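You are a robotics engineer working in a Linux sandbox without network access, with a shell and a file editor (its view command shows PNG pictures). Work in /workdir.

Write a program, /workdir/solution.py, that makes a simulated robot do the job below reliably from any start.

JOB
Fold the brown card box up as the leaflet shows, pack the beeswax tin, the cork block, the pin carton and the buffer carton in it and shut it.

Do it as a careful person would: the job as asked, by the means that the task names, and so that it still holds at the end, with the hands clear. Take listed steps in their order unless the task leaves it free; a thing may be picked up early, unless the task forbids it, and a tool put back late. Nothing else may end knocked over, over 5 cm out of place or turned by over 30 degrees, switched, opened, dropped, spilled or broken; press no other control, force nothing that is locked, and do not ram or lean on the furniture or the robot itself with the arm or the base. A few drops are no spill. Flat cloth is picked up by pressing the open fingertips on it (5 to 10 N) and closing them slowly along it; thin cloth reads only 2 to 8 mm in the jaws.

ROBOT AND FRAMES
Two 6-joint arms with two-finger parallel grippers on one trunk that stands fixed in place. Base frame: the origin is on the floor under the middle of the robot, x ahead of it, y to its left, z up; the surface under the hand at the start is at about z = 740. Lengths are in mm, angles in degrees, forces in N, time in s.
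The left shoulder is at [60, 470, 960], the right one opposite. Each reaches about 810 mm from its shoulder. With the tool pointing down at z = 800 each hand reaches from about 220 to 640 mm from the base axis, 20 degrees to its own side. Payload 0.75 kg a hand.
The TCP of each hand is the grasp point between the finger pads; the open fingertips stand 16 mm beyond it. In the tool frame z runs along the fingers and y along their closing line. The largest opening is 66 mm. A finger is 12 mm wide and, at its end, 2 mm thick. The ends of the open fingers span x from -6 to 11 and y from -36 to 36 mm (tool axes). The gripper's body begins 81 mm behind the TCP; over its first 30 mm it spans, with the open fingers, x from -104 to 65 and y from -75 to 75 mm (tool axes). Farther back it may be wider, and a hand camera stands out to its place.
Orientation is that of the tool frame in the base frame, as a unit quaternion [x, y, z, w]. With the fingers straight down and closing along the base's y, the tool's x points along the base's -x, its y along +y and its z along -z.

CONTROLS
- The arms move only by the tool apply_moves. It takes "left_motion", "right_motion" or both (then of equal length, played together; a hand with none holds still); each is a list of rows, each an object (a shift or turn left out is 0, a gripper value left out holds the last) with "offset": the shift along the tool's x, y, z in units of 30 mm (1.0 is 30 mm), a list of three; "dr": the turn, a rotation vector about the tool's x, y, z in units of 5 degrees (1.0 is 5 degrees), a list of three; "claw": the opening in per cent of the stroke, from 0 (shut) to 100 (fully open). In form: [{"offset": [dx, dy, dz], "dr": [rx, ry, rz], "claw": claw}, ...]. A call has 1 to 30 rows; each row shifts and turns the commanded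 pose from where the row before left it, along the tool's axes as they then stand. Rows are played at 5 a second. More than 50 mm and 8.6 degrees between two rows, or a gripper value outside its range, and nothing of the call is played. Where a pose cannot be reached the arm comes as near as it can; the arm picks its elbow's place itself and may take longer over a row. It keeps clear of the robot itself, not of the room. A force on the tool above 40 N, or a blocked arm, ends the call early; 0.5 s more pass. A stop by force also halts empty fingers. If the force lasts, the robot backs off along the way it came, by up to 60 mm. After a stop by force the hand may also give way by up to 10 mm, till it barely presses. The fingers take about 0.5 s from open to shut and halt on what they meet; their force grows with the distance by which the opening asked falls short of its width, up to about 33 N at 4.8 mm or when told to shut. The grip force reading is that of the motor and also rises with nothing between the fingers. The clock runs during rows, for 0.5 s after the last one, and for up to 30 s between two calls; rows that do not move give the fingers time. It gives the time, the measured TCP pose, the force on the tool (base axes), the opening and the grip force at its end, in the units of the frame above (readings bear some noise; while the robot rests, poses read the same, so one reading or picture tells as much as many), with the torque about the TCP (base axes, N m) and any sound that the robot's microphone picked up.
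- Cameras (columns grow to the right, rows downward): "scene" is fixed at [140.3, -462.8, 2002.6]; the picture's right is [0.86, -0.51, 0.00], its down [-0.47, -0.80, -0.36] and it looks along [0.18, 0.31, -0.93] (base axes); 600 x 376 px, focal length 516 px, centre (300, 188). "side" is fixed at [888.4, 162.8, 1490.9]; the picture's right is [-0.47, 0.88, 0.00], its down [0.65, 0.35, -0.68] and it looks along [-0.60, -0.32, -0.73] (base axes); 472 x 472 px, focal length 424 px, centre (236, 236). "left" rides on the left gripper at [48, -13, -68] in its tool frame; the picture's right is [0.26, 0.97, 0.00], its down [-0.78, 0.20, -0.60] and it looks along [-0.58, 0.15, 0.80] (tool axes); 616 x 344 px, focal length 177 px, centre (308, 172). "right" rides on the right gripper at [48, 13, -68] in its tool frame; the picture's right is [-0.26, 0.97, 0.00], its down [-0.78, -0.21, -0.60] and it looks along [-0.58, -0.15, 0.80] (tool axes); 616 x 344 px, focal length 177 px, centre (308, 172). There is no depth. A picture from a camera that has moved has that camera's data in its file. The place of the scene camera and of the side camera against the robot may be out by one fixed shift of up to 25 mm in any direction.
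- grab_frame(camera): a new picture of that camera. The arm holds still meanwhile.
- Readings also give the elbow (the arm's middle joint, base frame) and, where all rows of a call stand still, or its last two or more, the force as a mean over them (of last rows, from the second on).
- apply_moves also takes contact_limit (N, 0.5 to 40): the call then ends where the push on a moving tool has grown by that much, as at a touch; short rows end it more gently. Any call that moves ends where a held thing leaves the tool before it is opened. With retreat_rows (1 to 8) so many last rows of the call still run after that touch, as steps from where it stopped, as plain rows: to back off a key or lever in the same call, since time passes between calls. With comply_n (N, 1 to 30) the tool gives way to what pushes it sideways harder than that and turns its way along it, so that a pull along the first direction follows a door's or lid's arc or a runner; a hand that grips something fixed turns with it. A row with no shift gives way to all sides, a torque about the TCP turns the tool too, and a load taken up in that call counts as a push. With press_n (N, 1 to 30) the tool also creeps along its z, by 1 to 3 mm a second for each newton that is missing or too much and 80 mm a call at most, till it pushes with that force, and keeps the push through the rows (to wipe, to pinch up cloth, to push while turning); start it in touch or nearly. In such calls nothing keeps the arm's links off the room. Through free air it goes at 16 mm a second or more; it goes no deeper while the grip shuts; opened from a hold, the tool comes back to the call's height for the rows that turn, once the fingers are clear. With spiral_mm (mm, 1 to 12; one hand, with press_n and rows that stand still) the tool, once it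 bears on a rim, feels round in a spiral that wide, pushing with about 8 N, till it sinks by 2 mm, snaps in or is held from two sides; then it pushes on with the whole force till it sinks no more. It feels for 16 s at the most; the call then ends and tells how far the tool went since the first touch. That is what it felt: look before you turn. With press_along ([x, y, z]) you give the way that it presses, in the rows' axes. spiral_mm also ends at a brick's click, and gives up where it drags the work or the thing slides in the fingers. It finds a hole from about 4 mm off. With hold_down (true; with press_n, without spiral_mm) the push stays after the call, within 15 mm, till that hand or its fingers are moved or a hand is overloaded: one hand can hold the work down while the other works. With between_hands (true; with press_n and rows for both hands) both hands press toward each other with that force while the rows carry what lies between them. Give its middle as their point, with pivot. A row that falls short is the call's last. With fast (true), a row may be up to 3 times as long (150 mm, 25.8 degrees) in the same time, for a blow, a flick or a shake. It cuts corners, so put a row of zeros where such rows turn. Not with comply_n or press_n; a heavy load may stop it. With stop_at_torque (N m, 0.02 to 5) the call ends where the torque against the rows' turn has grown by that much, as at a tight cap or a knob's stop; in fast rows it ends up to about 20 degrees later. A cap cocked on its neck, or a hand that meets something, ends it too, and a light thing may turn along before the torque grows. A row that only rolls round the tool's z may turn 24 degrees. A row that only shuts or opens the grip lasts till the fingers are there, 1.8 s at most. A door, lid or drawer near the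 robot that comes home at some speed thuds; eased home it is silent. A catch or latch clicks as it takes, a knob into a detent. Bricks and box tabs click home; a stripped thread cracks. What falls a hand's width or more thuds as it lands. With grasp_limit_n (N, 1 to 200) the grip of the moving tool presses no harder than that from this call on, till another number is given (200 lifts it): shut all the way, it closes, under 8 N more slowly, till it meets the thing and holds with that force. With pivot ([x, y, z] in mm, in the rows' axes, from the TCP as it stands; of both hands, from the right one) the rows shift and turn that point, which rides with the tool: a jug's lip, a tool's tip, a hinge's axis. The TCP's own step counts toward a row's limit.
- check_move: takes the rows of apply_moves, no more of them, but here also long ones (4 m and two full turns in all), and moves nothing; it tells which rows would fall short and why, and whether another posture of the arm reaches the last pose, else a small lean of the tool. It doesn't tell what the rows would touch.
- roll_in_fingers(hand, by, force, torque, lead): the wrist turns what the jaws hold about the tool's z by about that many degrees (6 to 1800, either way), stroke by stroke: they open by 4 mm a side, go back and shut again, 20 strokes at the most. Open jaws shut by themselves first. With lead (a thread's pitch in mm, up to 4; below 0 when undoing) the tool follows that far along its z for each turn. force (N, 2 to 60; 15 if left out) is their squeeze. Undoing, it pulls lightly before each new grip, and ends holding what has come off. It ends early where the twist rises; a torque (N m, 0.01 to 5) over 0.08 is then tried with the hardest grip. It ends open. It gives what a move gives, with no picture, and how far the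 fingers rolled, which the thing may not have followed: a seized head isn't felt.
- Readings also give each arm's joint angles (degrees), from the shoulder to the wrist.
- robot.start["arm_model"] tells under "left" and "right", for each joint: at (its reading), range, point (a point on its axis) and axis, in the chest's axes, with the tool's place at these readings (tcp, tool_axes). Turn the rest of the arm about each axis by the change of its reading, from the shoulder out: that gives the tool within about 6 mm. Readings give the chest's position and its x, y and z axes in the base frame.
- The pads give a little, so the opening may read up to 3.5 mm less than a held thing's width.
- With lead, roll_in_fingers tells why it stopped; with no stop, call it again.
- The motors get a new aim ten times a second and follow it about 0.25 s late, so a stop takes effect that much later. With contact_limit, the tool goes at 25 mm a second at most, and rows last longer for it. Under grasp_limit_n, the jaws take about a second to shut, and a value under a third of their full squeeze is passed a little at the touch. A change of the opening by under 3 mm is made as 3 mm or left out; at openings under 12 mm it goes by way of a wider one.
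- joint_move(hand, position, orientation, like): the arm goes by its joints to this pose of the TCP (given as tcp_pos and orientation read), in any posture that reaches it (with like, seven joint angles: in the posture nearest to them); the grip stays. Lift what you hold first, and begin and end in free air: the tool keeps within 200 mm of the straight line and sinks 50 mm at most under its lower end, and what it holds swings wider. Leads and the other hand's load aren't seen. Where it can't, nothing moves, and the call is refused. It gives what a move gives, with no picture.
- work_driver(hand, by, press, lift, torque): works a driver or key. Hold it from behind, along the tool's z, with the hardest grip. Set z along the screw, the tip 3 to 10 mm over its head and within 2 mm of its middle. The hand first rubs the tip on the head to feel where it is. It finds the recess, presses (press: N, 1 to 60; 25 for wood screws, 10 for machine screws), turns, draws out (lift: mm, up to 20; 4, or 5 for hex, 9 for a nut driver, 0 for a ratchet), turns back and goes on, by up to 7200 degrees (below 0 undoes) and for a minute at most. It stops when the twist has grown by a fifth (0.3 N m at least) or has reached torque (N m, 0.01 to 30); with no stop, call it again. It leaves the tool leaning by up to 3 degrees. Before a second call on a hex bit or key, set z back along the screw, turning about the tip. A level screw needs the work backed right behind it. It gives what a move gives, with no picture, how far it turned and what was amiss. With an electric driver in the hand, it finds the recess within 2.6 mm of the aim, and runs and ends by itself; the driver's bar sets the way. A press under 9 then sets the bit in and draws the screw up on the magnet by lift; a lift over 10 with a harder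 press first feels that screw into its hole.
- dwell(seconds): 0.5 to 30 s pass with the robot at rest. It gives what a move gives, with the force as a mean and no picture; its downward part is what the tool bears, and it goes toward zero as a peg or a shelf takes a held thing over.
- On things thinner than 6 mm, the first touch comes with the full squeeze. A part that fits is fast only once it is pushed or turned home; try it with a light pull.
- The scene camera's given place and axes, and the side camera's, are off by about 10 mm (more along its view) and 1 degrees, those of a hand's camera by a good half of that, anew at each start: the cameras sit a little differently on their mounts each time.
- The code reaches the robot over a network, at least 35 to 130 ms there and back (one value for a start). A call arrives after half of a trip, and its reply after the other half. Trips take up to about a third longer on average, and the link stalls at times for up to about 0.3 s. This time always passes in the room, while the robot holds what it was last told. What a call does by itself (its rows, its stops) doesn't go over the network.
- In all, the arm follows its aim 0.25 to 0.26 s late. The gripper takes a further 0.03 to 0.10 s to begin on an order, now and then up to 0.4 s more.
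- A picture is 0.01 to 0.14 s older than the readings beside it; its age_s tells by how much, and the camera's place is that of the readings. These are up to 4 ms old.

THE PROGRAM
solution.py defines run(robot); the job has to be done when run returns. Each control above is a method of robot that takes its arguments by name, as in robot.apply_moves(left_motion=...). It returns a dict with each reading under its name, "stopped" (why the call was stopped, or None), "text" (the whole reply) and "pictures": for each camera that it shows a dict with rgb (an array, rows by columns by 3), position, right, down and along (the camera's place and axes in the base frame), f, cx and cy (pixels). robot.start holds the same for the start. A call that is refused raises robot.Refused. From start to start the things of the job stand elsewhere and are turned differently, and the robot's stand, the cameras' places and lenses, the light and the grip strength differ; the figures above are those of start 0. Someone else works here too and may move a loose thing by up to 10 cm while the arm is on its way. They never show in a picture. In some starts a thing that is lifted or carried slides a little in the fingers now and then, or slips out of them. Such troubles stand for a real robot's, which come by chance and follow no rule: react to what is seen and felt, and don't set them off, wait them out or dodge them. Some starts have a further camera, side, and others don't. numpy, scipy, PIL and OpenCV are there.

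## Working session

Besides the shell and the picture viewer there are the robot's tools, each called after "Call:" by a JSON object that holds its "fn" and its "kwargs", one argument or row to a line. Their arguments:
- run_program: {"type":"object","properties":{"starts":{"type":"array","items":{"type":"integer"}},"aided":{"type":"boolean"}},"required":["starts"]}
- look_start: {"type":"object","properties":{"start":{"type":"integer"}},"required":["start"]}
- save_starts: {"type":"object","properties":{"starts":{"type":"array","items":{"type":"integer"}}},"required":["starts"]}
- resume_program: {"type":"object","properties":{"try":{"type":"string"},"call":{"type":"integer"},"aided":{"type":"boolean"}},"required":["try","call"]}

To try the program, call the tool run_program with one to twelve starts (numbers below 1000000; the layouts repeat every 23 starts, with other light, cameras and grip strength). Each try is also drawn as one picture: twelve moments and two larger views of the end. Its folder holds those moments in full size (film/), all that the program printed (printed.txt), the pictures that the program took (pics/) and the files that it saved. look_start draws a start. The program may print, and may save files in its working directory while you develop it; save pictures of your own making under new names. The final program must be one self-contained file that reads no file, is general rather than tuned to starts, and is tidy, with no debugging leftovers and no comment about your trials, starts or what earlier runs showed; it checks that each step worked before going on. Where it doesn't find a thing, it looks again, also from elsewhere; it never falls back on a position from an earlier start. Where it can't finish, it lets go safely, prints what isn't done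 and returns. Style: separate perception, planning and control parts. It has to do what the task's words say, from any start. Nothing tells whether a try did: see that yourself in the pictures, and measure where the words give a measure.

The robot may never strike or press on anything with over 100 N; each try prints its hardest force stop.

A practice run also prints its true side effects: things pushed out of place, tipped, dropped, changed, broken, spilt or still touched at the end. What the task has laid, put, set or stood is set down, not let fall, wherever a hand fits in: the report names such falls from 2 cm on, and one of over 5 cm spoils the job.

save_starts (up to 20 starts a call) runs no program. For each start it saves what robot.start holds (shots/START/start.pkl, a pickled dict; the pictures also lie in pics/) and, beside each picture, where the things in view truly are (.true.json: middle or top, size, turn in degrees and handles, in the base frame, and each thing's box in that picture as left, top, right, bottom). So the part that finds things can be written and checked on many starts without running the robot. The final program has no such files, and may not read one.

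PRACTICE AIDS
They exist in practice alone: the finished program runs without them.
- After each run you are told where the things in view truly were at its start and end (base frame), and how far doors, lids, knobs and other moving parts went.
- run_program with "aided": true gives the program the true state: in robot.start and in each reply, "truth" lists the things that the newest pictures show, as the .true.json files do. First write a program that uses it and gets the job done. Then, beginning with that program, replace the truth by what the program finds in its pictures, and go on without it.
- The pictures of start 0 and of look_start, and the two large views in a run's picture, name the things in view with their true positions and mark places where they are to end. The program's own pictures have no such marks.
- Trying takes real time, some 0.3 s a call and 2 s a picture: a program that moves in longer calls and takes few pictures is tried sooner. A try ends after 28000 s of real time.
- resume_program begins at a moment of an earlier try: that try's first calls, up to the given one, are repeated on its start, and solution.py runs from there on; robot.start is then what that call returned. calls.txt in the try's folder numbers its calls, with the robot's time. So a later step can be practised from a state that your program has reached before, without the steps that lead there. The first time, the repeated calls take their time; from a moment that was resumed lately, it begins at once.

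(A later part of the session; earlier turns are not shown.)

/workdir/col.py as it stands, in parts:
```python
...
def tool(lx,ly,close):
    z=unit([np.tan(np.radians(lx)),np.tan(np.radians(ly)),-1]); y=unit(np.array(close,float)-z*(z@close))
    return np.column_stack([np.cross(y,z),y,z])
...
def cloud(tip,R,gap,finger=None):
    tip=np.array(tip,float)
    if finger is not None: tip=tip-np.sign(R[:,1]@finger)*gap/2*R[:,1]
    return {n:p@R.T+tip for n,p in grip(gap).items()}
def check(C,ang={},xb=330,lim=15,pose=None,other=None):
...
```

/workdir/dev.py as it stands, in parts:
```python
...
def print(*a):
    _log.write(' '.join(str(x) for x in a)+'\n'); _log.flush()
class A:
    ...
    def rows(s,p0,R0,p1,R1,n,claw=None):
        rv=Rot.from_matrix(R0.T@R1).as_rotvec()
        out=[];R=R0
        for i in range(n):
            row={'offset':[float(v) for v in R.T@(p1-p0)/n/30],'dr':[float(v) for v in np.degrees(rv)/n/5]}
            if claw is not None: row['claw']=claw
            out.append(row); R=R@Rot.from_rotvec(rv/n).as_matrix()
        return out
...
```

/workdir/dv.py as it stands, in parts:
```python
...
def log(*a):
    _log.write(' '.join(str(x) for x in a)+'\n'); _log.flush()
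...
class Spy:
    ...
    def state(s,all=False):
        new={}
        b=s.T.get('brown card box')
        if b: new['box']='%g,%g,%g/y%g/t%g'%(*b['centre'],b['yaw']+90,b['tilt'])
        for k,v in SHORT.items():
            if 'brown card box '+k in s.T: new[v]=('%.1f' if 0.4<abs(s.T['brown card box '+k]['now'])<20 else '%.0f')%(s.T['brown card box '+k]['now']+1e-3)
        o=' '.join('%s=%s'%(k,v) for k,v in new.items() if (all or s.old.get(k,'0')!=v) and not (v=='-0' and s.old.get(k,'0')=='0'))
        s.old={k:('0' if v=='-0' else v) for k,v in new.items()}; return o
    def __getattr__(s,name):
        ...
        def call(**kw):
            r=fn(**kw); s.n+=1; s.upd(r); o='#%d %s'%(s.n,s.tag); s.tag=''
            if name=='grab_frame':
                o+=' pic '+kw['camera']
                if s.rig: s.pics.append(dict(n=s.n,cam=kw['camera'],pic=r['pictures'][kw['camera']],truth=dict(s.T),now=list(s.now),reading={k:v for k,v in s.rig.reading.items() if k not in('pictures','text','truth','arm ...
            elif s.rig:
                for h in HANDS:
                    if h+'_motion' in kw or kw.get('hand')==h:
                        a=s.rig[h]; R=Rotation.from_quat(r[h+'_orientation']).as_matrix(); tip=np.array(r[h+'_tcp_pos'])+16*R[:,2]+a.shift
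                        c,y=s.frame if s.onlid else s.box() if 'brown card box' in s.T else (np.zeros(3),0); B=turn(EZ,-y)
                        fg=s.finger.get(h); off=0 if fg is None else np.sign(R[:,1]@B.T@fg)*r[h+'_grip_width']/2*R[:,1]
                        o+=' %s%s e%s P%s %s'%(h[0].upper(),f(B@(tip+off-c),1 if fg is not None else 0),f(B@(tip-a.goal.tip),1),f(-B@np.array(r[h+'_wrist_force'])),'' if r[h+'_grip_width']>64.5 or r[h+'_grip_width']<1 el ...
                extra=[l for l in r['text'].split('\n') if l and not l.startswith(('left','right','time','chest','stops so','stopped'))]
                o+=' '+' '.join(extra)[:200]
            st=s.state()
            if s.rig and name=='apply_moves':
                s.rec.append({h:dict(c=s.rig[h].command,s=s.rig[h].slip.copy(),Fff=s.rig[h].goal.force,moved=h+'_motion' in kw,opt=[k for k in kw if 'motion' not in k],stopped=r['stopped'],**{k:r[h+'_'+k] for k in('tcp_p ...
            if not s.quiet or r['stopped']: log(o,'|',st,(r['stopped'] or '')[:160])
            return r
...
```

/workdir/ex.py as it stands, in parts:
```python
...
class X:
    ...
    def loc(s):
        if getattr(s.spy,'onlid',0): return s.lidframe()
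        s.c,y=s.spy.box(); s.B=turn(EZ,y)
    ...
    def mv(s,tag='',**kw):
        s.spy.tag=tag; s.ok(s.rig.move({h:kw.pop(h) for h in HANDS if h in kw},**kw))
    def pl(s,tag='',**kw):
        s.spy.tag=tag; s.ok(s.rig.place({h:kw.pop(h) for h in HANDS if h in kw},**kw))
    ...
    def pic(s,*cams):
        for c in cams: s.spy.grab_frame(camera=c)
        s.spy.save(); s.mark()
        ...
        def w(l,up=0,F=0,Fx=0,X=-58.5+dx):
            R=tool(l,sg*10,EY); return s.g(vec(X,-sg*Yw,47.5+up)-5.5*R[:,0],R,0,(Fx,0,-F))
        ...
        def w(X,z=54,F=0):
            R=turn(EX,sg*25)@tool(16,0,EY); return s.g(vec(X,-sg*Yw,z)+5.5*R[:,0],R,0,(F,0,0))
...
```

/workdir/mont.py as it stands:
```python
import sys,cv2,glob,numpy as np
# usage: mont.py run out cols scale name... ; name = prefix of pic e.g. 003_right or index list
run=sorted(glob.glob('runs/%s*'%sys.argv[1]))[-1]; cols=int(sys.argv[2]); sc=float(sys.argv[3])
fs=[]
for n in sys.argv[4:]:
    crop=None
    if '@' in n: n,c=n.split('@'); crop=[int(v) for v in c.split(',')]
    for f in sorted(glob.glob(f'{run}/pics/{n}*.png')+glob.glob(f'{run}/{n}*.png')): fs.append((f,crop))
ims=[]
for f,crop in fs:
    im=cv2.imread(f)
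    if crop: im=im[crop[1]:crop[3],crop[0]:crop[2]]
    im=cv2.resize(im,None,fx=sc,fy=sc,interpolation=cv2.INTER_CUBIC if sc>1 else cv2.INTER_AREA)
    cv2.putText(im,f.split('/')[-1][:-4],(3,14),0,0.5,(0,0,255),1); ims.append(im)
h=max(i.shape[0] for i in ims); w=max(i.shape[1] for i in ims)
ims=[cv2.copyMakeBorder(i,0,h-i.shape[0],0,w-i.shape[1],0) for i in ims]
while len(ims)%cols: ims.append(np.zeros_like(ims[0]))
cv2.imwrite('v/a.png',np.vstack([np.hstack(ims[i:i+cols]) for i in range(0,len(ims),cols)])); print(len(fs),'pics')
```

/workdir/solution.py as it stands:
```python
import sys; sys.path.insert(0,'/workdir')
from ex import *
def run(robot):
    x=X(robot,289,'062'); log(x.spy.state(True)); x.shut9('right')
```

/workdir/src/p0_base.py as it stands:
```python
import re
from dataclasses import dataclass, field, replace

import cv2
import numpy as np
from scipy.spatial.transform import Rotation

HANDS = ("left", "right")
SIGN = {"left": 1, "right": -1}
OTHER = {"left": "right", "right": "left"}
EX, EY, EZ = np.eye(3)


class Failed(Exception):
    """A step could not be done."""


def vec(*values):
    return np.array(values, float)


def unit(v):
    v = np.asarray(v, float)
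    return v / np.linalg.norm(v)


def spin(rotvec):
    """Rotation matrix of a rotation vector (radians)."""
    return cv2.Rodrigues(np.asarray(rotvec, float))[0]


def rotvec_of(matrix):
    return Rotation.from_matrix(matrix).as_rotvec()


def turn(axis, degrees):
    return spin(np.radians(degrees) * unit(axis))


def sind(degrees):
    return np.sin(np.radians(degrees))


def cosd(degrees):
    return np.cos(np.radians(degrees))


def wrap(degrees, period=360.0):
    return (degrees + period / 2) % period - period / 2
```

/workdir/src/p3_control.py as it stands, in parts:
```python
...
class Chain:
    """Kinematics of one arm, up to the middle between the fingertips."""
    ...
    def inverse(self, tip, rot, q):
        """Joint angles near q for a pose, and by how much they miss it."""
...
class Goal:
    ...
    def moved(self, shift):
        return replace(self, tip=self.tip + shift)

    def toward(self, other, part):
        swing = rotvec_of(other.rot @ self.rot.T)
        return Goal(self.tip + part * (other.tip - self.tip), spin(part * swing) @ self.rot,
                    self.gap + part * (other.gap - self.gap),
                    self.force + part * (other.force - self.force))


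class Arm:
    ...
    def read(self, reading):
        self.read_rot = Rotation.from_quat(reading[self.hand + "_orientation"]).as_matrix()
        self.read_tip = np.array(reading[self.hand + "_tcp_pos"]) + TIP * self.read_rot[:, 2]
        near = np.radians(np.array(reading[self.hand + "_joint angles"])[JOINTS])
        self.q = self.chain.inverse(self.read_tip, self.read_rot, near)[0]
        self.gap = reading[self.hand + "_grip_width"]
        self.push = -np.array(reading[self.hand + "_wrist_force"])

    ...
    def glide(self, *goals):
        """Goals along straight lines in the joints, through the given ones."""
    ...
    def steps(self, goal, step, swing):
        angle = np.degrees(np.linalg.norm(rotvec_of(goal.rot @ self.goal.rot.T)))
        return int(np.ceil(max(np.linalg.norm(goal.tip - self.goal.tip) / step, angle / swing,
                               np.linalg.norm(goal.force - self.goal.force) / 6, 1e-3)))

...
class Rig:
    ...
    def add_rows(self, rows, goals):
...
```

View /workdir/v/a.png

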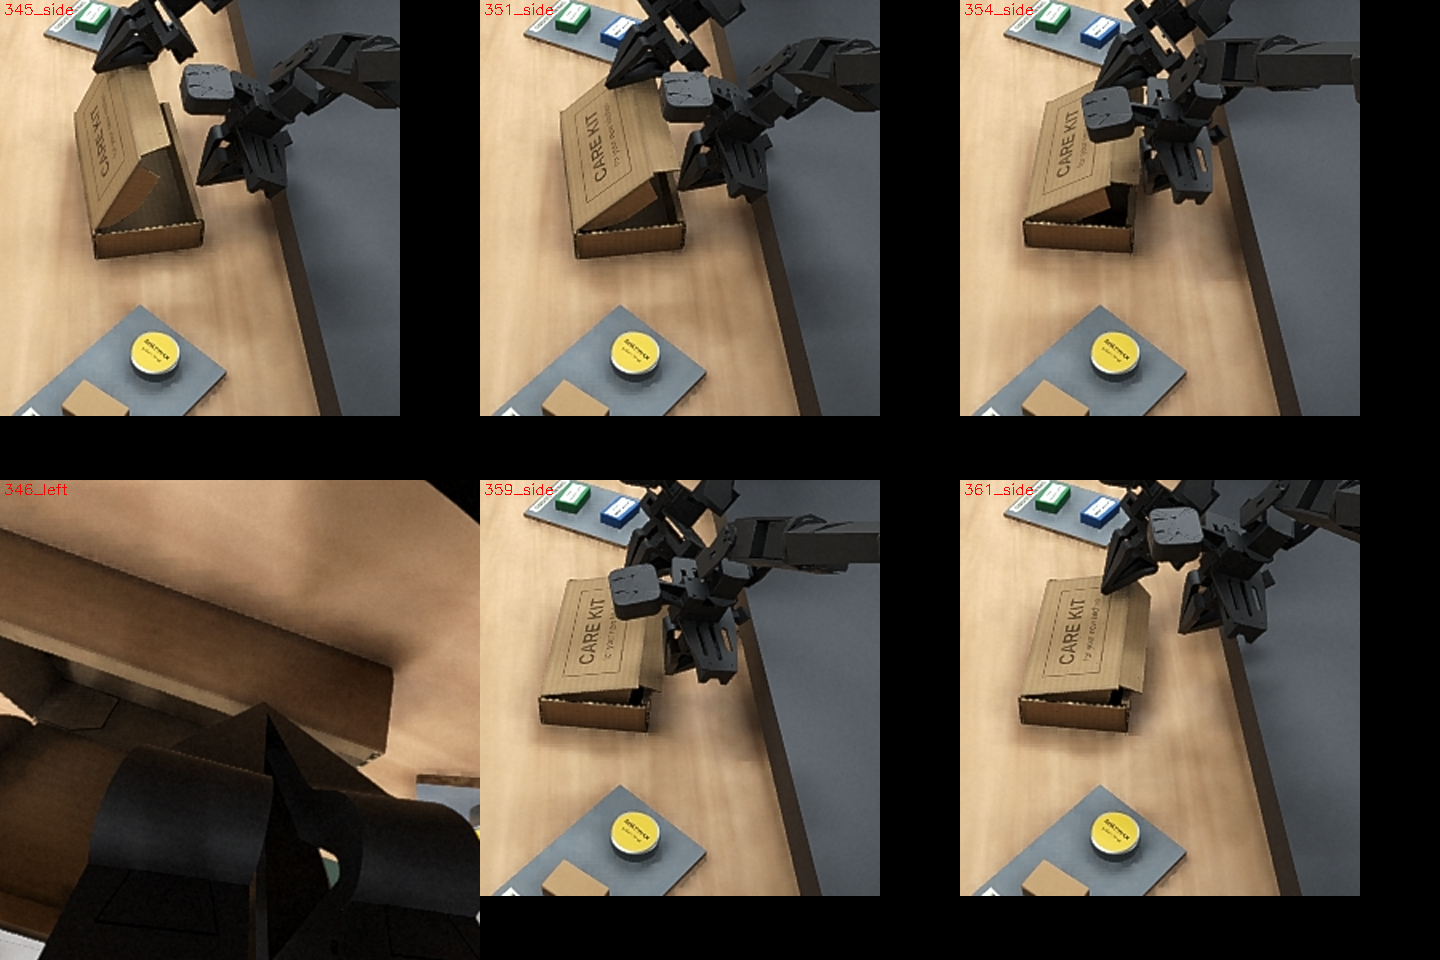

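```bash
cd /workdir; python mont.py 064 3 2 355_side@140,110,380,330 361_side@140,110,380,330 364_side@140,110,380,330
```

```text
3 pics
```

View /workdir/v/a.png

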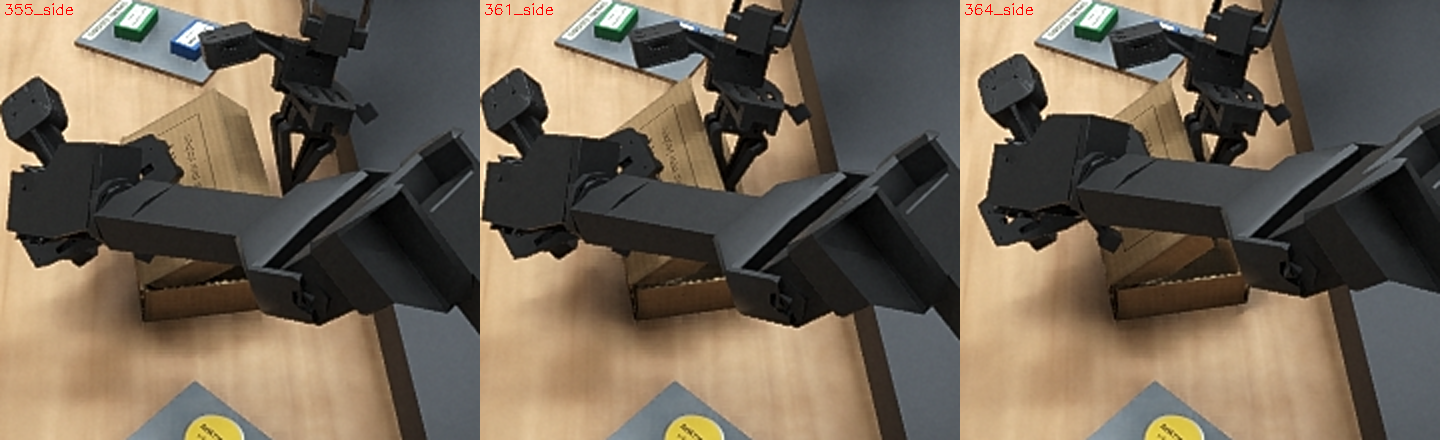

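```bash
cd /workdir; cat > t3.py <<'E'
from col import *
A=dict(LS=90,RS=90,LFE=90,RFE=90,LBE=90,RBE=90,FW=90,WT=80,IW=99,BW=90,LID=70,FLAP=100,LW=100,RW=100)
Hk=cloud((-12,-35,79),tool(54,0,EY),0)
for cl in (EY,EX):
  for l,ly,lw in((-10,25,22),(-10,30,22),(-15,25,22),(-5,30,25),(0,25,22)):
    D=cloud((8,5,67),turn(EX,-ly)@tool(l,0,cl),0); W=cloud((-54,-5,54),turn(EX,lw)@tool(16,0,EY),0)
    print(cl,l,ly,lw,check(D,{**A},340,other=W,lim=20),'|',check(D,A,340,other=Hk,lim=20))
E
python t3.py
```

```text
[0. 1. 0.] -10 25 22 f+/LID -1, f-/LID 0, body/HAND 4, cam/HAND 2 | f+/LID -1, f-/LID 0, body/HAND 29, cam/HAND 20
[0. 1. 0.] -10 30 22 f+/LID -1, f-/LID 0, body/HAND 14, cam/HAND 5 | f+/LID -1, f-/LID 0, body/HAND 31, cam/HAND 20
[0. 1. 0.] -15 25 22 f+/LID -0, f-/LID 1, body/HAND 5, cam/HAND 10 | f+/LID -0, f-/LID 1, cam/HAND 28
[0. 1. 0.] -5 30 25 f+/LID -1, f-/LID -0, f-/HAND 33, body/HAND 16, cam/HAND 8, wrist/HAND 32 | f+/LID -1, f-/LID -0, body/HAND 24, cam/HAND 12
[0. 1. 0.] 0 25 22 f+/LID -1, f-/LID -1, f-/HAND 25, body/HAND 2, cam/HAND 1, wrist/HAND 19 | f+/LID -1, f-/LID -1, f-/HAND 32, body/HAND 13, cam/HAND 4
[1. 0. 0.] -10 25 22 f+/LID -1, f-/LID -1, f-/HAND 28, body/HAND 0, d405/HAND 1 | f+/LID -1, f-/LID -1, body/HAND 8
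[1. 0. 0.] -10 30 22 f+/LID -1, f-/LID -1, f-/HAND 29, body/HAND 1, d405/HAND 10 | f+/LID -1, f-/LID -1, body/HAND 8
[1. 0. 0.] -15 25 22 f+/LID -1, f-/LID -1, body/HAND 1, d405/HAND 2 | f+/LID -1, f-/LID -1, body/HAND 17
[1. 0. 0.] -5 30 25 f+/LID -1, f-/LID -1, f-/HAND 25, body/HAND 1, d405/HAND 17, wrist/HAND 33 | f+/LID -1, f-/LID -1, body/HAND 0, d405/HAND 30
[1. 0. 0.] 0 25 22 f+/LID -1, f-/LID -1, f-/HAND 15, body/HAND 0, d405/HAND 1, wrist/HAND 20 | f+/LID -1, f-/LID -1, f-/HAND 31, body/HAND 1, d405/HAND 20, wrist/HAND 23
```

```bash
cd /workdir; cat > t3.py <<'E'
from col import *
from scipy.spatial import cKDTree
def dist(A,B):
    T=cKDTree(np.vstack(list(B.values()))); return min((round(T.query(p)[0].min()),n) for n,p in A.items())
Hk=cloud((-12,-35,79),tool(54,0,EY),0)
for l,ly,lw in((-15,30,30),(-15,35,35),(-20,30,25),(-20,25,30),(-10,35,30)):
  for cn,cl in (('Y',EY),('X',EX),('-X',-EX)):
    D=cloud((8,8,67),turn(EX,-ly)@tool(l,0,cl),0)
    print(l,ly,lw,cn,dist(D,Hk),[(n,dist(D,cloud((-54,-8,54),turn(EX,lw)@tool(L,0,c),0))) for n,c,L in(('Y',EY,14),('X',EX,21),('-X',-EX,21))])
E
python t3.py
```

```text
-15 30 30 Y (28, 'cam') [('Y', (26, 'cam')), ('X', (28, 'body')), ('-X', (28, 'body'))]
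-15 30 30 X (18, 'body') [('Y', (15, 'body')), ('X', (32, 'body')), ('-X', (31, 'body'))]
-15 30 30 -X (18, 'body') [('Y', (15, 'body')), ('X', (32, 'body')), ('-X', (31, 'body'))]
-15 35 35 Y (28, 'cam') [('Y', (35, 'body')), ('X', (46, 'body')), ('-X', (46, 'body'))]
-15 35 35 X (19, 'body') [('Y', (35, 'body')), ('X', (48, 'body')), ('-X', (42, 'body'))]
-15 35 35 -X (19, 'body') [('Y', (35, 'body')), ('X', (48, 'body')), ('-X', (42, 'body'))]
-20 30 25 Y (37, 'cam') [('Y', (22, 'cam')), ('X', (26, 'body')), ('-X', (26, 'body'))]
-20 30 25 X (28, 'body') [('Y', (12, 'body')), ('X', (36, 'body')), ('-X', (36, 'body'))]
-20 30 25 -X (28, 'body') [('Y', (12, 'body')), ('X', (33, 'cam')), ('-X', (33, 'cam'))]
-20 25 30 Y (37, 'cam') [('Y', (23, 'cam')), ('X', (26, 'body')), ('-X', (26, 'body'))]
-20 25 30 X (28, 'body') [('Y', (12, 'body')), ('X', (36, 'body')), ('-X', (37, 'body'))]
-20 25 30 -X (28, 'body') [('Y', (12, 'body')), ('X', (33, 'cam')), ('-X', (33, 'cam'))]
-10 35 30 Y (20, 'cam') [('Y', (26, 'body')), ('X', (34, 'body')), ('-X', (34, 'body'))]
-10 35 30 X (9, 'body') [('Y', (21, 'body')), ('X', (33, 'body')), ('-X', (28, 'body'))]
-10 35 30 -X (9, 'body') [('Y', (21, 'body')), ('X', (33, 'body')), ('-X', (28, 'body'))]
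```

```bash
cd /workdir; cat >> ex.py <<'E'
    def prs(s,o,g,Y=8,off=0,F=(0,0,0),d=58):
        so=SIGN[o]; u=lambda t:vec(cosd(t),0,sind(t)); R=turn(EX,-so*30)@tool(-18,0,EY)
        return s.g(vec(61.5,so*Y,44.7)+d*u(180-g)+2.5*u(90-g)+off*EZ,R,0,F)
    def wall(s,h,X,z=55,F=0,Yw=0):
        sg=SIGN[h]; R=turn(EX,-sg*32)@tool(14,0,EY); return s.g(vec(X,sg*Yw,z)+5.5*R[:,0],R,0,(F,0,0))
    def shut10(s,h,g0=20):
        sg=SIGN[h]; o=OTHER[h]; a=s.rig[h]
        s.pl('prs',within=2,**{o:s.rig[o].glide(s.prs(o,g0,140,50))+[s.prs(o,g0,8,30),s.prs(o,g0,8,8)]}); s.mv('prs',step=4,**{o:s.prs(o,g0,F=(0,0,-2))})
        g=replace(a.goal,force=np.zeros(3))
        s.mv('unhook',step=6,**{h:[g.moved(s.B@vec(0,0,22)),g.moved(s.B@vec(-55,0,30))]}); s.loc()
        s.pl('wall',within=2,**{h:[s.wall(h,-90,85),s.wall(h,-84)]}); s.pic('side',h)
        for X,F in((-68,1),(-58,2),(-50,3.5)): s.mv('bend',step=4,**{h:s.wall(h,X,F=F),o:s.prs(o,g0,F=(-0.6*F,0,-2-F/2))})
        s.pic('side')
        for g,F in((16,8),(11,12)): s.mv('in',step=4,**{o:s.prs(o,g,F=(-2,0,-F))})
        s.pic('side')
        s.mv('ease',step=6,**{h:[s.wall(h,-58),s.wall(h,-80,60)],o:s.prs(o,11,F=(0,0,-6))})
        s.mv('press',step=4,**{o:s.prs(o,0,F=(0,0,-14))},rest=2); s.pic('side')
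        s.mv('up',step=8,**{o:[s.prs(o,0),s.prs(o,0,off=10)]}); s.spy.dwell(seconds=30); s.spy.dwell(seconds=30); s.pic('side')
E
sed -i 's/shut9/shut10/' solution.py
```

```text
(no output)
```

Call:
{"fn": "resume_program", "kwargs": {
  "try": "062_start18",
  "call": 289,
  "aided": true
}}

```text
start 18: the program ran to its end; ended at 944 s after 24 calls; force stops 0; side effects: care box lid is still touched; picture: runs/065_start18/film.png
truly, at the start (base frame, mm): brown card box middle [319.0, -54.0, 741.0], turned -85.0 degrees; beeswax tin middle [325.0, 183.0, 758.0], turned 134.0 degrees; brown card box inside top [321.0, -54.0, 743.0], turned -85.0 degrees; cork block middle [385.0, 240.0, 758.0], turned 142.0 degrees; pin carton middle [312.0, -390.0, 758.0], turned 54.0 degrees; buffer carton middle [384.0, -433.0, 758.0], turned 65.0 degrees; brown card box left side middle [308.0, 74.0, 741.0], turned to 0.0 degrees (shut 90.0, open 0.0); brown card box left back ear middle [391.0, 80.0, 741.0], turned to 0.0 degrees (shut 90.0, open 0.0); brown card box left front ear middle [223.0, 67.0, 741.0], turned to -0.0 degrees (shut 90.0, open 0.0); finish goods board middle [360.0, 216.0, 744.0], turned 134.0 degrees; brown card box right side middle [330.0, -182.0, 741.0], turned to 0.0 degrees (shut 90.0, open 0.0); brown card box left lid wing middle [473.0, 77.0, 741.0], turned to 0.0 degrees (shut 90.0, open 0.0); brown card box back wall middle [402.0, -47.0, 741.0], turned to -0.0 degrees (shut 90.0, open 0.0); brown card box right back ear middle [412.0, -174.0, 741.0], turned to 0.0 degrees (shut 90.0, open 0.0); brown card box right front ear middle [245.0, -188.0, 741.0], turned to -0.0 degrees (shut 90.0, open 0.0);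 brown card box front wall middle [236.0, -61.0, 741.0], turned to -0.0 degrees (shut 90.0, open 0.0)
truly, at the end (base frame, mm): brown card box middle [323.0, -85.0, 741.0], turned -71.0 degrees; beeswax tin middle [325.0, 183.0, 758.0], turned 134.0 degrees; brown card box inside top [325.0, -85.0, 743.0], turned -71.0 degrees; cork block middle [385.0, 240.0, 758.0], turned 142.0 degrees; pin carton middle [312.0, -390.0, 758.0], turned 54.0 degrees; buffer carton middle [384.0, -433.0, 758.0], turned 65.0 degrees; brown card box lid middle [346.0, -77.0, 818.0], turned to 63.2 degrees (shut 90.0, open 0.0); brown card box wall top middle [268.0, -104.0, 785.0], turned to 80.0 degrees (shut 90.0, open 0.0); brown card box front wall middle [265.0, -106.0, 763.0], turned to 89.4 degrees (shut 90.0, open 0.0); brown card box inner wall middle [271.0, -103.0, 765.0], turned to 98.9 degrees (shut 90.0, open 0.0); brown card box lid flap middle [287.0, -98.0, 850.0], turned to 42.9 degrees (shut 90.0, open 0.0); brown card box back wall middle [385.0, -64.0, 763.0], turned to 79.8 degrees (shut 90.0, open 0.0); brown card box left lid wing middle [302.0, 13.0, 807.0], turned to 99.6 degrees (shut 90.0, open 0.0); brown card box left back ear middle [352.0, 12.0, 763.0], turned to 88.6 degrees (shut 90.0, open 0.0); brown card box right lid wing middle [368.0, -177.0, 807.0], turned to 92.6 degrees (shut 90.0, open 0.0); brown card box right back ear middle [406.0, -144.0, 763.0], turned to 88.6 degrees (shut 90.0, open 0.0)
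truly, parts that move: brown card box left side turns from 90 (shut) to 0 (open) degrees: 0 at the start, 0 to 88.8 on the way, 88.7 at the end; brown card box left back ear turns from 90 (shut) to 0 (open) degrees: 0 at the start, 0 to 88.6 on the way, 88.6 at the end; brown card box left front ear turns from 90 (shut) to 0 (open) degrees: -0 at the start, -0 to 89.8 on the way, 89.5 at the end; brown card box right side turns from 90 (shut) to 0 (open) degrees: 0 at the start, 0 to 88.8 on the way, 88.7 at the end; brown card box left lid wing turns from 90 (shut) to 0 (open) degrees: 0 at the start, 0 to 99.7 on the way, 99.6 at the end; brown card box back wall turns from 90 (shut) to 0 (open) degrees: -0 at the start, -0 to 90.6 on the way, 79.8 at the end; brown card box right back ear turns from 90 (shut) to 0 (open) degrees: 0 at the start, 0 to 90.1 on the way, 88.6 at the end; brown card box right front ear turns from 90 (shut) to 0 (open) degrees: -0 at the start, -0 to -0 on the way, -0 at the end
```

```bash
cd /workdir; ./L
```

```text
box=334,-74,741/y7/t0 LS=88 RS=89 LFE=90 RFE=90 LBE=90 RBE=90 FW=89 WT=80 IW=99 BW=91 LID=66 FLAP=62 LW=100 RW=93
#290 prs L(2,11,78) e(-5.6,2.9,2.7) P(2,-4,-1)   |  
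#291  L(5,8,76) e(-2.8,-0.3,1.2) P(3,-5,-1)   |  
#292  L(8,8,75) e(0.6,-0.5,0.2) P(2,-4,0)   |  
#293 prs L(8,10,63) e(-0.3,1.6,-3.9) P(2,-5,-2)   | LID=67 
#294 unhook R(-69,-33,111) e(-2.2,2.1,-0.0) P(-1,-2,3)   | LS=89 LID=66 
#295 wall R(-94,-2,88) e(-4.4,-2.4,33.9) P(0,-1,0)   |  
#296  R(-91,-4,86) e(-1.3,-5.0,31.9) P(1,0,-2)   |  
#297  R(-77,-62,48) e(12.6,-62.4,-5.8) P(-0,-0,-1)   |  
#298  pic side |  
#299  pic right | BW=90 
#300 bend L(9,9,63) e(1.1,0.5,-3.5) P(-3,-0,-3)  R(-90,-66,26) e(-17.0,-68.8,-28.2) P(2,3,-0)   | box=334,-75,741/y8/t0 BW=91 
#301 bend L(9,9,64) e(0.8,1.0,-3.2) P(-1,1,-3)  R(-78,-68,23) e(-15.0,-71.9,-30.5) P(1,0,-3)   | box=334,-74,741/y10/t0 FLAP=71 
#302 bend L(8,8,62) e(-0.6,3.3,-4.8) P(0,-4,-3)  R(-75,-63,23) e(-20.3,-72.8,-30.7) P(4,2,1)   | box=334,-72,741/y19/t0 LID=67 FLAP=78 
#303  pic side |  
#304 in L(6,8,56) e(-2.1,2.5,-7.5) P(-1,-2,-5)   | box=334,-73,741/y19/t0 LID=74 FLAP=74 
#305 in L(4,8,52) e(-1.1,2.4,-6.1) P(-2,1,-12)   | box=335,-72,741/y20/t0 LID=77 FLAP=68 
#306  pic side | LID=78 
#307 ease L(7,8,56) e(1.0,-0.1,-2.1) P(-0,-0,1)  R(-113,-37,34) e(-29.6,-57.7,-24.6) P(-2,-2,2)   | box=335,-75,741/y20/t0 BW=89 LID=75 FLAP=62 
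#308 press L(3,7,44) e(1.3,0.1,-3.3) P(-0,-4,-16)   | box=337,-73,741/y19/t0 BW=90 LID=87 FLAP=18.4 
#309  pic side | FLAP=18.0 
#310 up L(15,7,66) e(3.3,-6.6,8.8) P(-1,4,2)   | box=330,-82,741/y19/t0 RBE=89 BW=84 LID=70 FLAP=43 
#311   | box=326,-84,741/y19/t0 BW=82 LID=65 
#312   | box=323,-85,741/y19/t0 BW=80 LID=63 
#313  pic side | LBE=89 
```

```bash
cd /workdir; python - <<'E'
s=open('dv.py').read()
s=s.replace("if l and not l.startswith(('left','right','time','chest','stops so','stopped'))]","if l and not l.startswith(('left_','right_','time','chest','stops so','stopped'))]")
s=s.replace("            if name=='grab_frame':","            open('text.txt','a').write('#%d %s\\n'%(s.n,r['text']))\n            if name=='grab_frame':")
open('dv.py','w').write(s)
s=open('ex.py').read()
s=s.replace("        s.pl('wall',within=2,**{h:[s.wall(h,-90,85),s.wall(h,-84)]}); s.pic('side',h)\n        for X,F in((-68,1),(-58,2),(-50,3.5))","""        s.pl('wall',within=2,**{h:[s.wall(h,-85,95),s.wall(h,-82)]}); s.pic('side',h)\n        for X,F in((-68,1),(-58,2),(-50,3.5))""")
s=s.replace("        g=replace(a.goal,force=np.zeros(3))\n        s.mv('unhook',step=6,**{h:[g.moved(s.B@vec(0,0,22)),g.moved(s.B@vec(-55,0,30))]}); s.loc()\n        s.pl('wall',within=2,**{h:[s.wall(h,-85","        g=replace(a.goal,force=np.zeros(3))\n        s.mv('unhook',step=6,**{h:[g.moved(s.B@vec(0,0,22)),g.moved(s.B@vec(-55,0,30))]}); s.loc()\n        s.pl('wall',within=2,**{h:[s.wall(h,-85")
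open('ex.py','w').write(s)
E
cat > solution.py <<'E'
import sys; sys.path.insert(0,'/workdir')
from ex import *
import copy
def run(robot):
    x=X(robot,294,'065'); log(x.spy.state(True)); h='right'
    def chk(name,path):
        arms=copy.deepcopy(x.rig.arms); rows={h:[]}
        for end in path:
            st=x.rig[h].goal; n=x.rig[h].steps(end,35,6.5)
            for k in range(1,n+1): x.rig.add_rows(rows,{h:st.toward(end,k/n)})
        q=np.degrees(x.rig[h].aim); x.rig.arms=arms
        log(name,len(rows[h]),q,robot.check_move(right_motion=rows[h])['text'][:300])
    chk('a',[x.wall(h,-90,85),x.wall(h,-84)])
    chk('b',[x.wall(h,-70,95),x.wall(h,-70)])
    chk('c',[x.wall(h,-50,95),x.wall(h,-50)])
    for lat in (15,24,32):
      for cl in (EY,EX,-EX):
        R=turn(EX,lat)@tool(14 if cl[1] else 21,0,cl); w=lambda X,z:x.g(vec(X,0,z)+5.5*R[:,0],R)
        try: chk('lat%d %s'%(lat,cl),[w(-85,95),w(-82,55)])
        except Exception as e: log(e)
E
```

```text
(no output)
```

Call:
{"fn": "resume_program", "kwargs": {
  "try": "065_start18",
  "call": 294,
  "aided": true
}}

```text
start 18: the program ran to its end; ended at 868 s after 9 calls; force stops 0; side effects: care box lid is still touched; picture: runs/066_start18/film.png
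truly, at the start (base frame, mm): brown card box middle [319.0, -54.0, 741.0], turned -85.0 degrees; beeswax tin middle [325.0, 183.0, 758.0], turned 134.0 degrees; brown card box inside top [321.0, -54.0, 743.0], turned -85.0 degrees; cork block middle [385.0, 240.0, 758.0], turned 142.0 degrees; pin carton middle [312.0, -390.0, 758.0], turned 54.0 degrees; buffer carton middle [384.0, -433.0, 758.0], turned 65.0 degrees; brown card box left side middle [308.0, 74.0, 741.0], turned to 0.0 degrees (shut 90.0, open 0.0); brown card box left back ear middle [391.0, 80.0, 741.0], turned to 0.0 degrees (shut 90.0, open 0.0); brown card box left front ear middle [223.0, 67.0, 741.0], turned to -0.0 degrees (shut 90.0, open 0.0); finish goods board middle [360.0, 216.0, 744.0], turned 134.0 degrees; brown card box right side middle [330.0, -182.0, 741.0], turned to 0.0 degrees (shut 90.0, open 0.0); brown card box left lid wing middle [473.0, 77.0, 741.0], turned to 0.0 degrees (shut 90.0, open 0.0); brown card box back wall middle [402.0, -47.0, 741.0], turned to -0.0 degrees (shut 90.0, open 0.0); brown card box right back ear middle [412.0, -174.0, 741.0], turned to 0.0 degrees (shut 90.0, open 0.0); brown card box right front ear middle [245.0, -188.0, 741.0], turned to -0.0 degrees (shut 90.0, open 0.0); brown card box front wall middle [236.0, -61.0, 741.0], turned to -0.0 degrees (shut 90.0, open 0.0)
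truly, at the end (base frame, mm): brown card box middle [334.0, -74.0, 741.0], turned -83.0 degrees; beeswax tin middle [325.0, 183.0, 758.0], turned 134.0 degrees; cork block middle [385.0, 240.0, 758.0], turned 142.0 degrees; pin carton middle [312.0, -390.0, 758.0], turned 54.0 degrees; buffer carton middle [384.0, -433.0, 758.0], turned 65.0 degrees; brown card box lid middle [343.0, -73.0, 807.0], turned to 66.2 degrees (shut 90.0, open 0.0); brown card box lid flap middle [278.0, -81.0, 818.0], turned to 61.6 degrees (shut 90.0, open 0.0); brown card box back wall middle [395.0, -67.0, 763.0], turned to 90.6 degrees (shut 90.0, open 0.0); brown card box wall top middle [276.0, -81.0, 785.0], turned to 79.9 degrees (shut 90.0, open 0.0); brown card box left lid wing middle [322.0, 24.0, 794.0], turned to 99.7 degrees (shut 90.0, open 0.0); brown card box inner wall middle [280.0, -81.0, 765.0], turned to 99.0 degrees (shut 90.0, open 0.0); brown card box front wall middle [272.0, -82.0, 763.0], turned to 89.4 degrees (shut 90.0, open 0.0); brown card box left side middle [321.0, 32.0, 763.0], turned to 88.5 degrees (shut 90.0, open 0.0); brown card box left front ear middle [266.0, -2.0, 764.0], turned to 89.8 degrees (shut 90.0, open 0.0); brown card box right back ear middle [402.0, -149.0, 763.0], turned to 90.0 degrees (shut 90.0, open 0.0); brown card box right side middle [347.0, -181.0, 763.0], turned to 88.5 degrees (shut 90.0, open 0.0)
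truly, parts that move: brown card box left side turns from 90 (shut) to 0 (open) degrees: 0 at the start, 0 to 88.5 on the way, 88.5 at the end; brown card box left back ear turns from 90 (shut) to 0 (open) degrees: 0 at the start, 0 to 0 on the way, 0 at the end; brown card box left front ear turns from 90 (shut) to 0 (open) degrees: -0 at the start, -0 to 89.8 on the way, 89.8 at the end; brown card box right side turns from 90 (shut) to 0 (open) degrees: 0 at the start, 0 to 88.5 on the way, 88.5 at the end; brown card box left lid wing turns from 90 (shut) to 0 (open) degrees: 0 at the start, 0 to 99.7 on the way, 99.7 at the end; brown card box back wall turns from 90 (shut) to 0 (open) degrees: -0 at the start, -0 to 90.6 on the way, 90.6 at the end; brown card box right back ear turns from 90 (shut) to 0 (open) degrees: 0 at the start, 0 to 90.1 on the way, 90 at the end; brown card box right front ear turns from 90 (shut) to 0 (open) degrees: -0 at the start, -0 to -0 on the way, -0 at the end
```

```bash
cd /workdir; ./L
```

```text
box=334,-74,741/y7/t0 LS=89 RS=89 LFE=90 RFE=90 LBE=90 RBE=90 FW=89 WT=80 IW=99 BW=91 LID=66 FLAP=62 LW=100 RW=93
a 9 [ 61.3  18.  130.3 112.6   6.5 -52.7] right hand would fall short: row 8, 9 (row 8: the arm can't take that pose from this posture; short by 5.0 mm and 6.0 degrees; another posture of the arm reaches the last pose)
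b 10 [ 59.2  19.  128.5 101.1   7.3 -42.8] every row is in reach
c 10 [ 56.5  20.4 125.7  88.1   8.7 -32. ] every row is in reach
lat15 [0. 1. 0.] 9 [ 66.4  19.8 119.  -12.4  21.7  71.9] every row is in reach
the right hand cannot reach [249. -79. 836.]
lat15 [-1. -0. -0.] 29 [ 68.9  19.4 122.1 -37.7  19.4   8.4] right hand would fall short: row 29 (row 29: the arm would meet the robot's body; short by 8.0 mm and 0.0 degrees; no clear posture reaches the last pose from here; it does with the tool turned by [-7.0, 11.0, -7.0] degrees about the base axes)
lat24 [0. 1. 0.] 15 [ 63.6  18.3 125.2   5.7   9.   54.1] every row is in reach
the right hand cannot reach [250. -81. 837.]
lat24 [-1. -0. -0.] 29 [ 66.4  18.2 128.1 -66.4   7.2  38.3] every row is in reach
lat32 [0. 1. 0.] 15 [ 61.   18.1 130.1 110.8   6.6 -51.1] every row is in reach
the right hand cannot reach [250. -81. 837.]
lat32 [-1. -0. -0.] 28 [  64.    18.4  132.8 -168.4    8.9  140.9] every row is in reach
```

```bash
cd /workdir; cat >> col.py <<'E'
import pickle
from p3_control import Chain
from scipy.spatial import cKDTree
_m=pickle.load(open('/workdir/shots/0/start.pkl','rb'))
CH={h:Chain(_m['arm_model'][h],np.array(_m['chest position'])) for h in HANDS}
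def ik(h,tip,R,box=(335,-60,0)):
    B=turn(EZ,box[2]); q,m=CH[h].inverse(vec(box[0],box[1],740)+B@np.array(tip,float),B@R,CH[h].rest); q=np.degrees(q)
    return 'MISS%.0f'%m if m>1 else 'el%.0f w%.0f r%.0f'%(q[2],q[4],q[5])
def dist(A,B):
    T=cKDTree(np.vstack(list(B.values()))); return min((round(T.query(p)[0].min()),n) for n,p in A.items())
E
cat > t3.py <<'E'
from col import *
for lw in (5,10,15,20):
    R=turn(EX,lw)@tool(14,0,EY); print(lw,[ik('right',(-88,0,55),R,(x,y,0)) for x in(335,365) for y in(-40,-80)])
for l,ly in((-18,30),(-25,30),(-30,25),(-20,40),(-30,35)):
    R=turn(EX,-ly)@tool(l,0,EY); print(l,ly,[ik('left',(8,8,62),R,(x,y,0)) for x in(335,365) for y in(-40,-80)],[dist(cloud((8,8,67),R,0),cloud((-54,-8,54),turn(EX,lw)@tool(14,0,EY),0)) for lw in(10,15,20)])
E
python t3.py
```

```text
5 ['el99 w43 r84', 'el109 w39 r84', 'el97 w44 r80', 'el106 w39 r79']
10 ['el104 w36 r85', 'el113 w31 r85', 'el101 w36 r80', 'el111 w32 r79']
15 ['el108 w28 r86', 'el117 w24 r86', 'el106 w29 r80', 'el115 w25 r78']
20 ['el113 w21 r87', 'el121 w17 r87', 'el110 w21 r79', 'el118 w17 r76']
-18 30 ['el69 w59 r24', 'el55 w63 r31', 'el60 w64 r25', 'el44 w69 r33'] [(0, 'body'), (4, 'body'), (13, 'cam')]
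-25 30 ['el60 w69 r24', 'el44 w74 r32', 'el50 w75 r26', 'MISS5'] [(0, 'body'), (5, 'body'), (16, 'body')]
-30 25 ['el47 w81 r31', 'MISS46', 'el31 w88 r35', 'MISS135'] [(0, 'body'), (0, 'body'), (7, 'body')]
-20 40 ['el75 w56 r8', 'el63 w58 r16', 'el67 w61 r11', 'el54 w63 r18'] [(13, 'body'), (20, 'cam'), (28, 'cam')]
-30 35 ['el58 w73 r18', 'el41 w77 r26', 'el47 w79 r21', 'MISS49'] [(7, 'body'), (16, 'body'), (27, 'body')]
```

```bash
cd /workdir; python - <<'E'
s=open('ex.py').read()
s=s.replace("R=turn(EX,-so*30)@tool(-18,0,EY)","R=turn(EX,-so*42)@tool(-20,0,EY)").replace("def prs(s,o,g,Y=8,","def prs(s,o,g,Y=12,").replace("R=turn(EX,-sg*32)@tool(14,0,EY)","R=turn(EX,-sg*16)@tool(14,0,EY)").replace("F=0,Yw=0):","F=0,Yw=6):").replace("s.prs(o,g0,8,30),s.prs(o,g0,8,8)","s.prs(o,g0,12,30),s.prs(o,g0,12,8)")
open('ex.py','w').write(s)
E
cat > solution.py <<'E'
import sys; sys.path.insert(0,'/workdir')
from ex import *
def run(robot):
    x=X(robot,289,'062'); log(x.spy.state(True)); x.shut10('right')
E
```

```text
(no output)
```

Call:
{"fn": "resume_program", "kwargs": {
  "try": "062_start18",
  "call": 289,
  "aided": true
}}

```text
start 18: the program ran to its end; ended at 942 s after 21 calls; force stops 0; side effects: none; picture: runs/067_start18/film.png
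truly, at the start (base frame, mm): brown card box middle [319.0, -54.0, 741.0], turned -85.0 degrees; beeswax tin middle [325.0, 183.0, 758.0], turned 134.0 degrees; brown card box inside top [321.0, -54.0, 743.0], turned -85.0 degrees; cork block middle [385.0, 240.0, 758.0], turned 142.0 degrees; pin carton middle [312.0, -390.0, 758.0], turned 54.0 degrees; buffer carton middle [384.0, -433.0, 758.0], turned 65.0 degrees; brown card box left side middle [308.0, 74.0, 741.0], turned to 0.0 degrees (shut 90.0, open 0.0); brown card box left back ear middle [391.0, 80.0, 741.0], turned to 0.0 degrees (shut 90.0, open 0.0); brown card box left front ear middle [223.0, 67.0, 741.0], turned to -0.0 degrees (shut 90.0, open 0.0); finish goods board middle [360.0, 216.0, 744.0], turned 134.0 degrees; brown card box right side middle [330.0, -182.0, 741.0], turned to 0.0 degrees (shut 90.0, open 0.0); brown card box left lid wing middle [473.0, 77.0, 741.0], turned to 0.0 degrees (shut 90.0, open 0.0); brown card box back wall middle [402.0, -47.0, 741.0], turned to -0.0 degrees (shut 90.0, open 0.0); brown card box right back ear middle [412.0, -174.0, 741.0], turned to 0.0 degrees (shut 90.0, open 0.0); brown card box right front ear middle [245.0, -188.0, 741.0], turned to -0.0 degrees (shut 90.0, open 0.0); brown card box front wall middle [236.0, -61.0, 741.0], turned to -0.0 degrees (shut 90.0, open 0.0)
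truly, at the end (base frame, mm): brown card box middle [334.0, -72.0, 741.0], turned -81.0 degrees; beeswax tin middle [325.0, 183.0, 758.0], turned 134.0 degrees; brown card box inside top [336.0, -72.0, 743.0], turned -81.0 degrees; cork block middle [385.0, 240.0, 758.0], turned 142.0 degrees; pin carton middle [312.0, -390.0, 758.0], turned 54.0 degrees; buffer carton middle [384.0, -433.0, 758.0], turned 65.0 degrees; brown card box wall top middle [276.0, -81.0, 785.0], turned to 79.9 degrees (shut 90.0, open 0.0); brown card box lid middle [341.0, -71.0, 781.0], turned to 95.8 degrees (shut 90.0, open 0.0); brown card box front wall middle [273.0, -81.0, 763.0], turned to 89.4 degrees (shut 90.0, open 0.0); brown card box inner wall middle [280.0, -80.0, 765.0], turned to 99.0 degrees (shut 90.0, open 0.0); brown card box lid flap middle [284.0, -80.0, 761.0], turned to 83.8 degrees (shut 90.0, open 0.0); brown card box back wall middle [396.0, -63.0, 763.0], turned to 87.4 degrees (shut 90.0, open 0.0); brown card box left lid wing middle [324.0, 27.0, 766.0], turned to 99.7 degrees (shut 90.0, open 0.0); brown card box left front ear middle [265.0, -2.0, 763.0], turned to 89.5 degrees (shut 90.0, open 0.0); brown card box left side middle [318.0, 33.0, 763.0], turned to 89.8 degrees (shut 90.0, open 0.0); brown card box right back ear middle [404.0, -145.0, 763.0], turned to 89.6 degrees (shut 90.0, open 0.0)
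truly, parts that move: brown card box left side turns from 90 (shut) to 0 (open) degrees: 0 at the start, 0 to 89.8 on the way, 89.8 at the end; brown card box left back ear turns from 90 (shut) to 0 (open) degrees: 0 at the start, 0 to 0 on the way, 0 at the end; brown card box left front ear turns from 90 (shut) to 0 (open) degrees: -0 at the start, -0 to 89.8 on the way, 89.5 at the end; brown card box right side turns from 90 (shut) to 0 (open) degrees: 0 at the start, 0 to 89.8 on the way, 89.8 at the end; brown card box left lid wing turns from 90 (shut) to 0 (open) degrees: 0 at the start, 0 to 99.7 on the way, 99.7 at the end; brown card box back wall turns from 90 (shut) to 0 (open) degrees: -0 at the start, -0 to 90.6 on the way, 87.4 at the end; brown card box right back ear turns from 90 (shut) to 0 (open) degrees: 0 at the start, 0 to 90.6 on the way, 89.6 at the end; brown card box right front ear turns from 90 (shut) to 0 (open) degrees: -0 at the start, -0 to -0 on the way, -0 at the end
```

```bash
cd /workdir; ./L
```

```text
box=334,-74,741/y7/t0 LS=88 RS=89 LFE=90 RFE=90 LBE=90 RBE=90 FW=89 WT=80 IW=99 BW=91 LID=66 FLAP=62 LW=100 RW=93
#290 prs L(4,11,78) e(-3.5,-0.7,3.3) P(1,-2,-1)  left joints allow a turn about the tool's z of: [180.0, -160.0] |  
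#291  L(7,12,75) e(-0.9,0.2,-0.1) P(2,-4,-2)  left joints allow a turn about the tool's z of: [180.0, -160.0] |  
#292 prs L(8,13,65) e(-0.1,1.0,-1.7) P(0,-1,-0)  left joints allow a turn about the tool's z of: [180.0, -160.0] | LID=67 
#293 unhook R(-68,-34,111) e(-1.3,1.3,-0.3) P(-2,-3,3)  right joints allow a turn about the tool's z of: [40.0, -310.0] | LS=89 LID=65 
#294 wall R(-89,-6,54) e(-1.4,0.0,0.5) P(-0,0,-1)  right joints allow a turn about the tool's z of: [100.0, -240.0] |  
#295  pic side |  
#296  pic right |  
#297 bend L(9,12,65) e(1.3,0.0,-1.5) P(1,-3,-3)  R(-75,-4,53) e(-1.4,1.2,-1.1) P(4,3,-0)  left joints allow a turn about the tool's z of: [180.0, -160.0] right joints allow a turn about the tool's z of: [110.0, -240.0] | BW=90 LID=64 FLAP=66 
#298 bend L(12,12,67) e(4.2,0.2,-0.3) P(-2,-1,-7)  R(-66,-5,51) e(-2.8,0.8,-2.7) P(6,4,2)  left joints allow a turn about the tool's z of: [180.0, -160.0] right joints allow a turn about the tool's z of: [110.0, -240.0] | RBE=89 BW=87 LID=66 FLAP=79 
#299 bend L(12,13,68) e(4.0,0.6,1.0) P(-1,-1,-4)  R(-54,-5,53) e(1.2,1.0,-1.1) P(4,1,-1)  left joints allow a turn about the tool's z of: [180.0, -160.0] right joints allow a turn about the tool's z of: [110.0, -230.0] | BW=89 LID=63 FLAP=102 
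#300  pic side |  
#301 in L(9,13,62) e(2.5,0.9,-1.2) P(-2,1,-4)  left joints allow a turn about the tool's z of: [180.0, -160.0] | RBE=90 BW=90 LID=68 FLAP=105 
#302 in L(6,13,55) e(3.2,2.1,-3.2) P(-2,1,-9)  left joints allow a turn about the tool's z of: [180.0, -160.0] | box=336,-73,741/y8/t0 LID=75 FLAP=100 
#303  pic side | LID=76 
#304 ease L(8,13,57) e(3.4,1.1,-1.2) P(-0,1,2)  R(-85,-3,60) e(1.6,1.4,1.4) P(-2,-3,1)  left joints allow a turn about the tool's z of: [180.0, -160.0] right joints allow a turn about the tool's z of: [100.0, -240.0] | box=335,-74,741/y8/t0 RBE=89 BW=87 FLAP=94 
#305 press L(5,13,41) e(1.8,2.9,-6.5) P(-0,-3,-15)  left joints allow a turn about the tool's z of: [180.0, -160.0] | box=334,-72,741/y9/t0 LS=90 RS=90 RBE=91 BW=88 LID=95 FLAP=85 
#306  pic side | FLAP=84 
#307 up L(4,7,65) e(0.2,-2.8,7.7) P(-3,5,3)  left joints allow a turn about the tool's z of: [180.0, -160.0] | RBE=90 BW=87 LID=96 
#308   |  
#309   |  
#310  pic side |  
```

```bash
cd /workdir; sed -i "s/not l.startswith(('left_','right_',/not l.startswith(('left_','right_','left joints','right joints',/" dv.py; python - <<'E'
import glob,pickle,collections
for f in sorted(glob.glob('runs/*/pics.pkl')):
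    P=pickle.load(open(f,'rb')); c=[(p['n'],p['cam'][0]) for p in P if p['cam'] in('left','right')]
    if c: print(f[5:16],len(P),' '.join('%d%s'%x for x in c))
import cv2,numpy as np
ims=[]
for i in range(0,23,2):
    im=pickle.load(open('shots/%d/start.pkl'%i,'rb'))['pictures']['scene']['rgb'][60:376,130:560,::-1].copy(); cv2.putText(im,str(i),(3,14),0,0.5,(0,0,255),1); ims.append(im)
cv2.imwrite('v/a.png',np.vstack([np.hstack(ims[i:i+4]) for i in range(0,12,4)]))
E
```

```text
010_start18 8 26l 27r 50l 51r
014_start18 16 21l 22r 41l 42r 56l 57r 71l 72r
016_start18 16 22l 23r 42l 43r 58l 59r 74l 75r
017_start18 7 10r 13r 20r 27r 30r 37r
018_start18 16 22l 23r 42l 43r 58l 59r 77l 78r
020_start18 10 83l 84r
023_start18 5 23l 24r
025_start18 6 40l 41r
026_start18 6 45l 46r
027_start18 4 14l 15r
028_start18 10 87l 88r
029_start18 6 93l 94r
032_start18 10 101l 107l 110l 111r
033_start18 13 101l 109l 114l 119l 120r
034_start18 9 101l 109l 113l 117l
035_start18 5 151l 152r
036_start18 8 172l 173r
037_start18 3 224l 225r
043_start18 5 247l 248r
044_start18 5 262l 263r
045_start18 7 292r
046_start18 6 292r
047_start18 6 292r
048_start18 7 290r
049_start18 6 290r
050_start18 8 301r
051_start18 7 302r
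053_start18 6 297l 298r
057_start18 3 282r
058_start18 8 282r 302l 303r
060_start18 8 291l
061_start18 9 296l
062_start18 8 299r
063_start18 3 295l 296r
064_start18 7 299r
065_start18 6 299r
067_start18 6 296r
```

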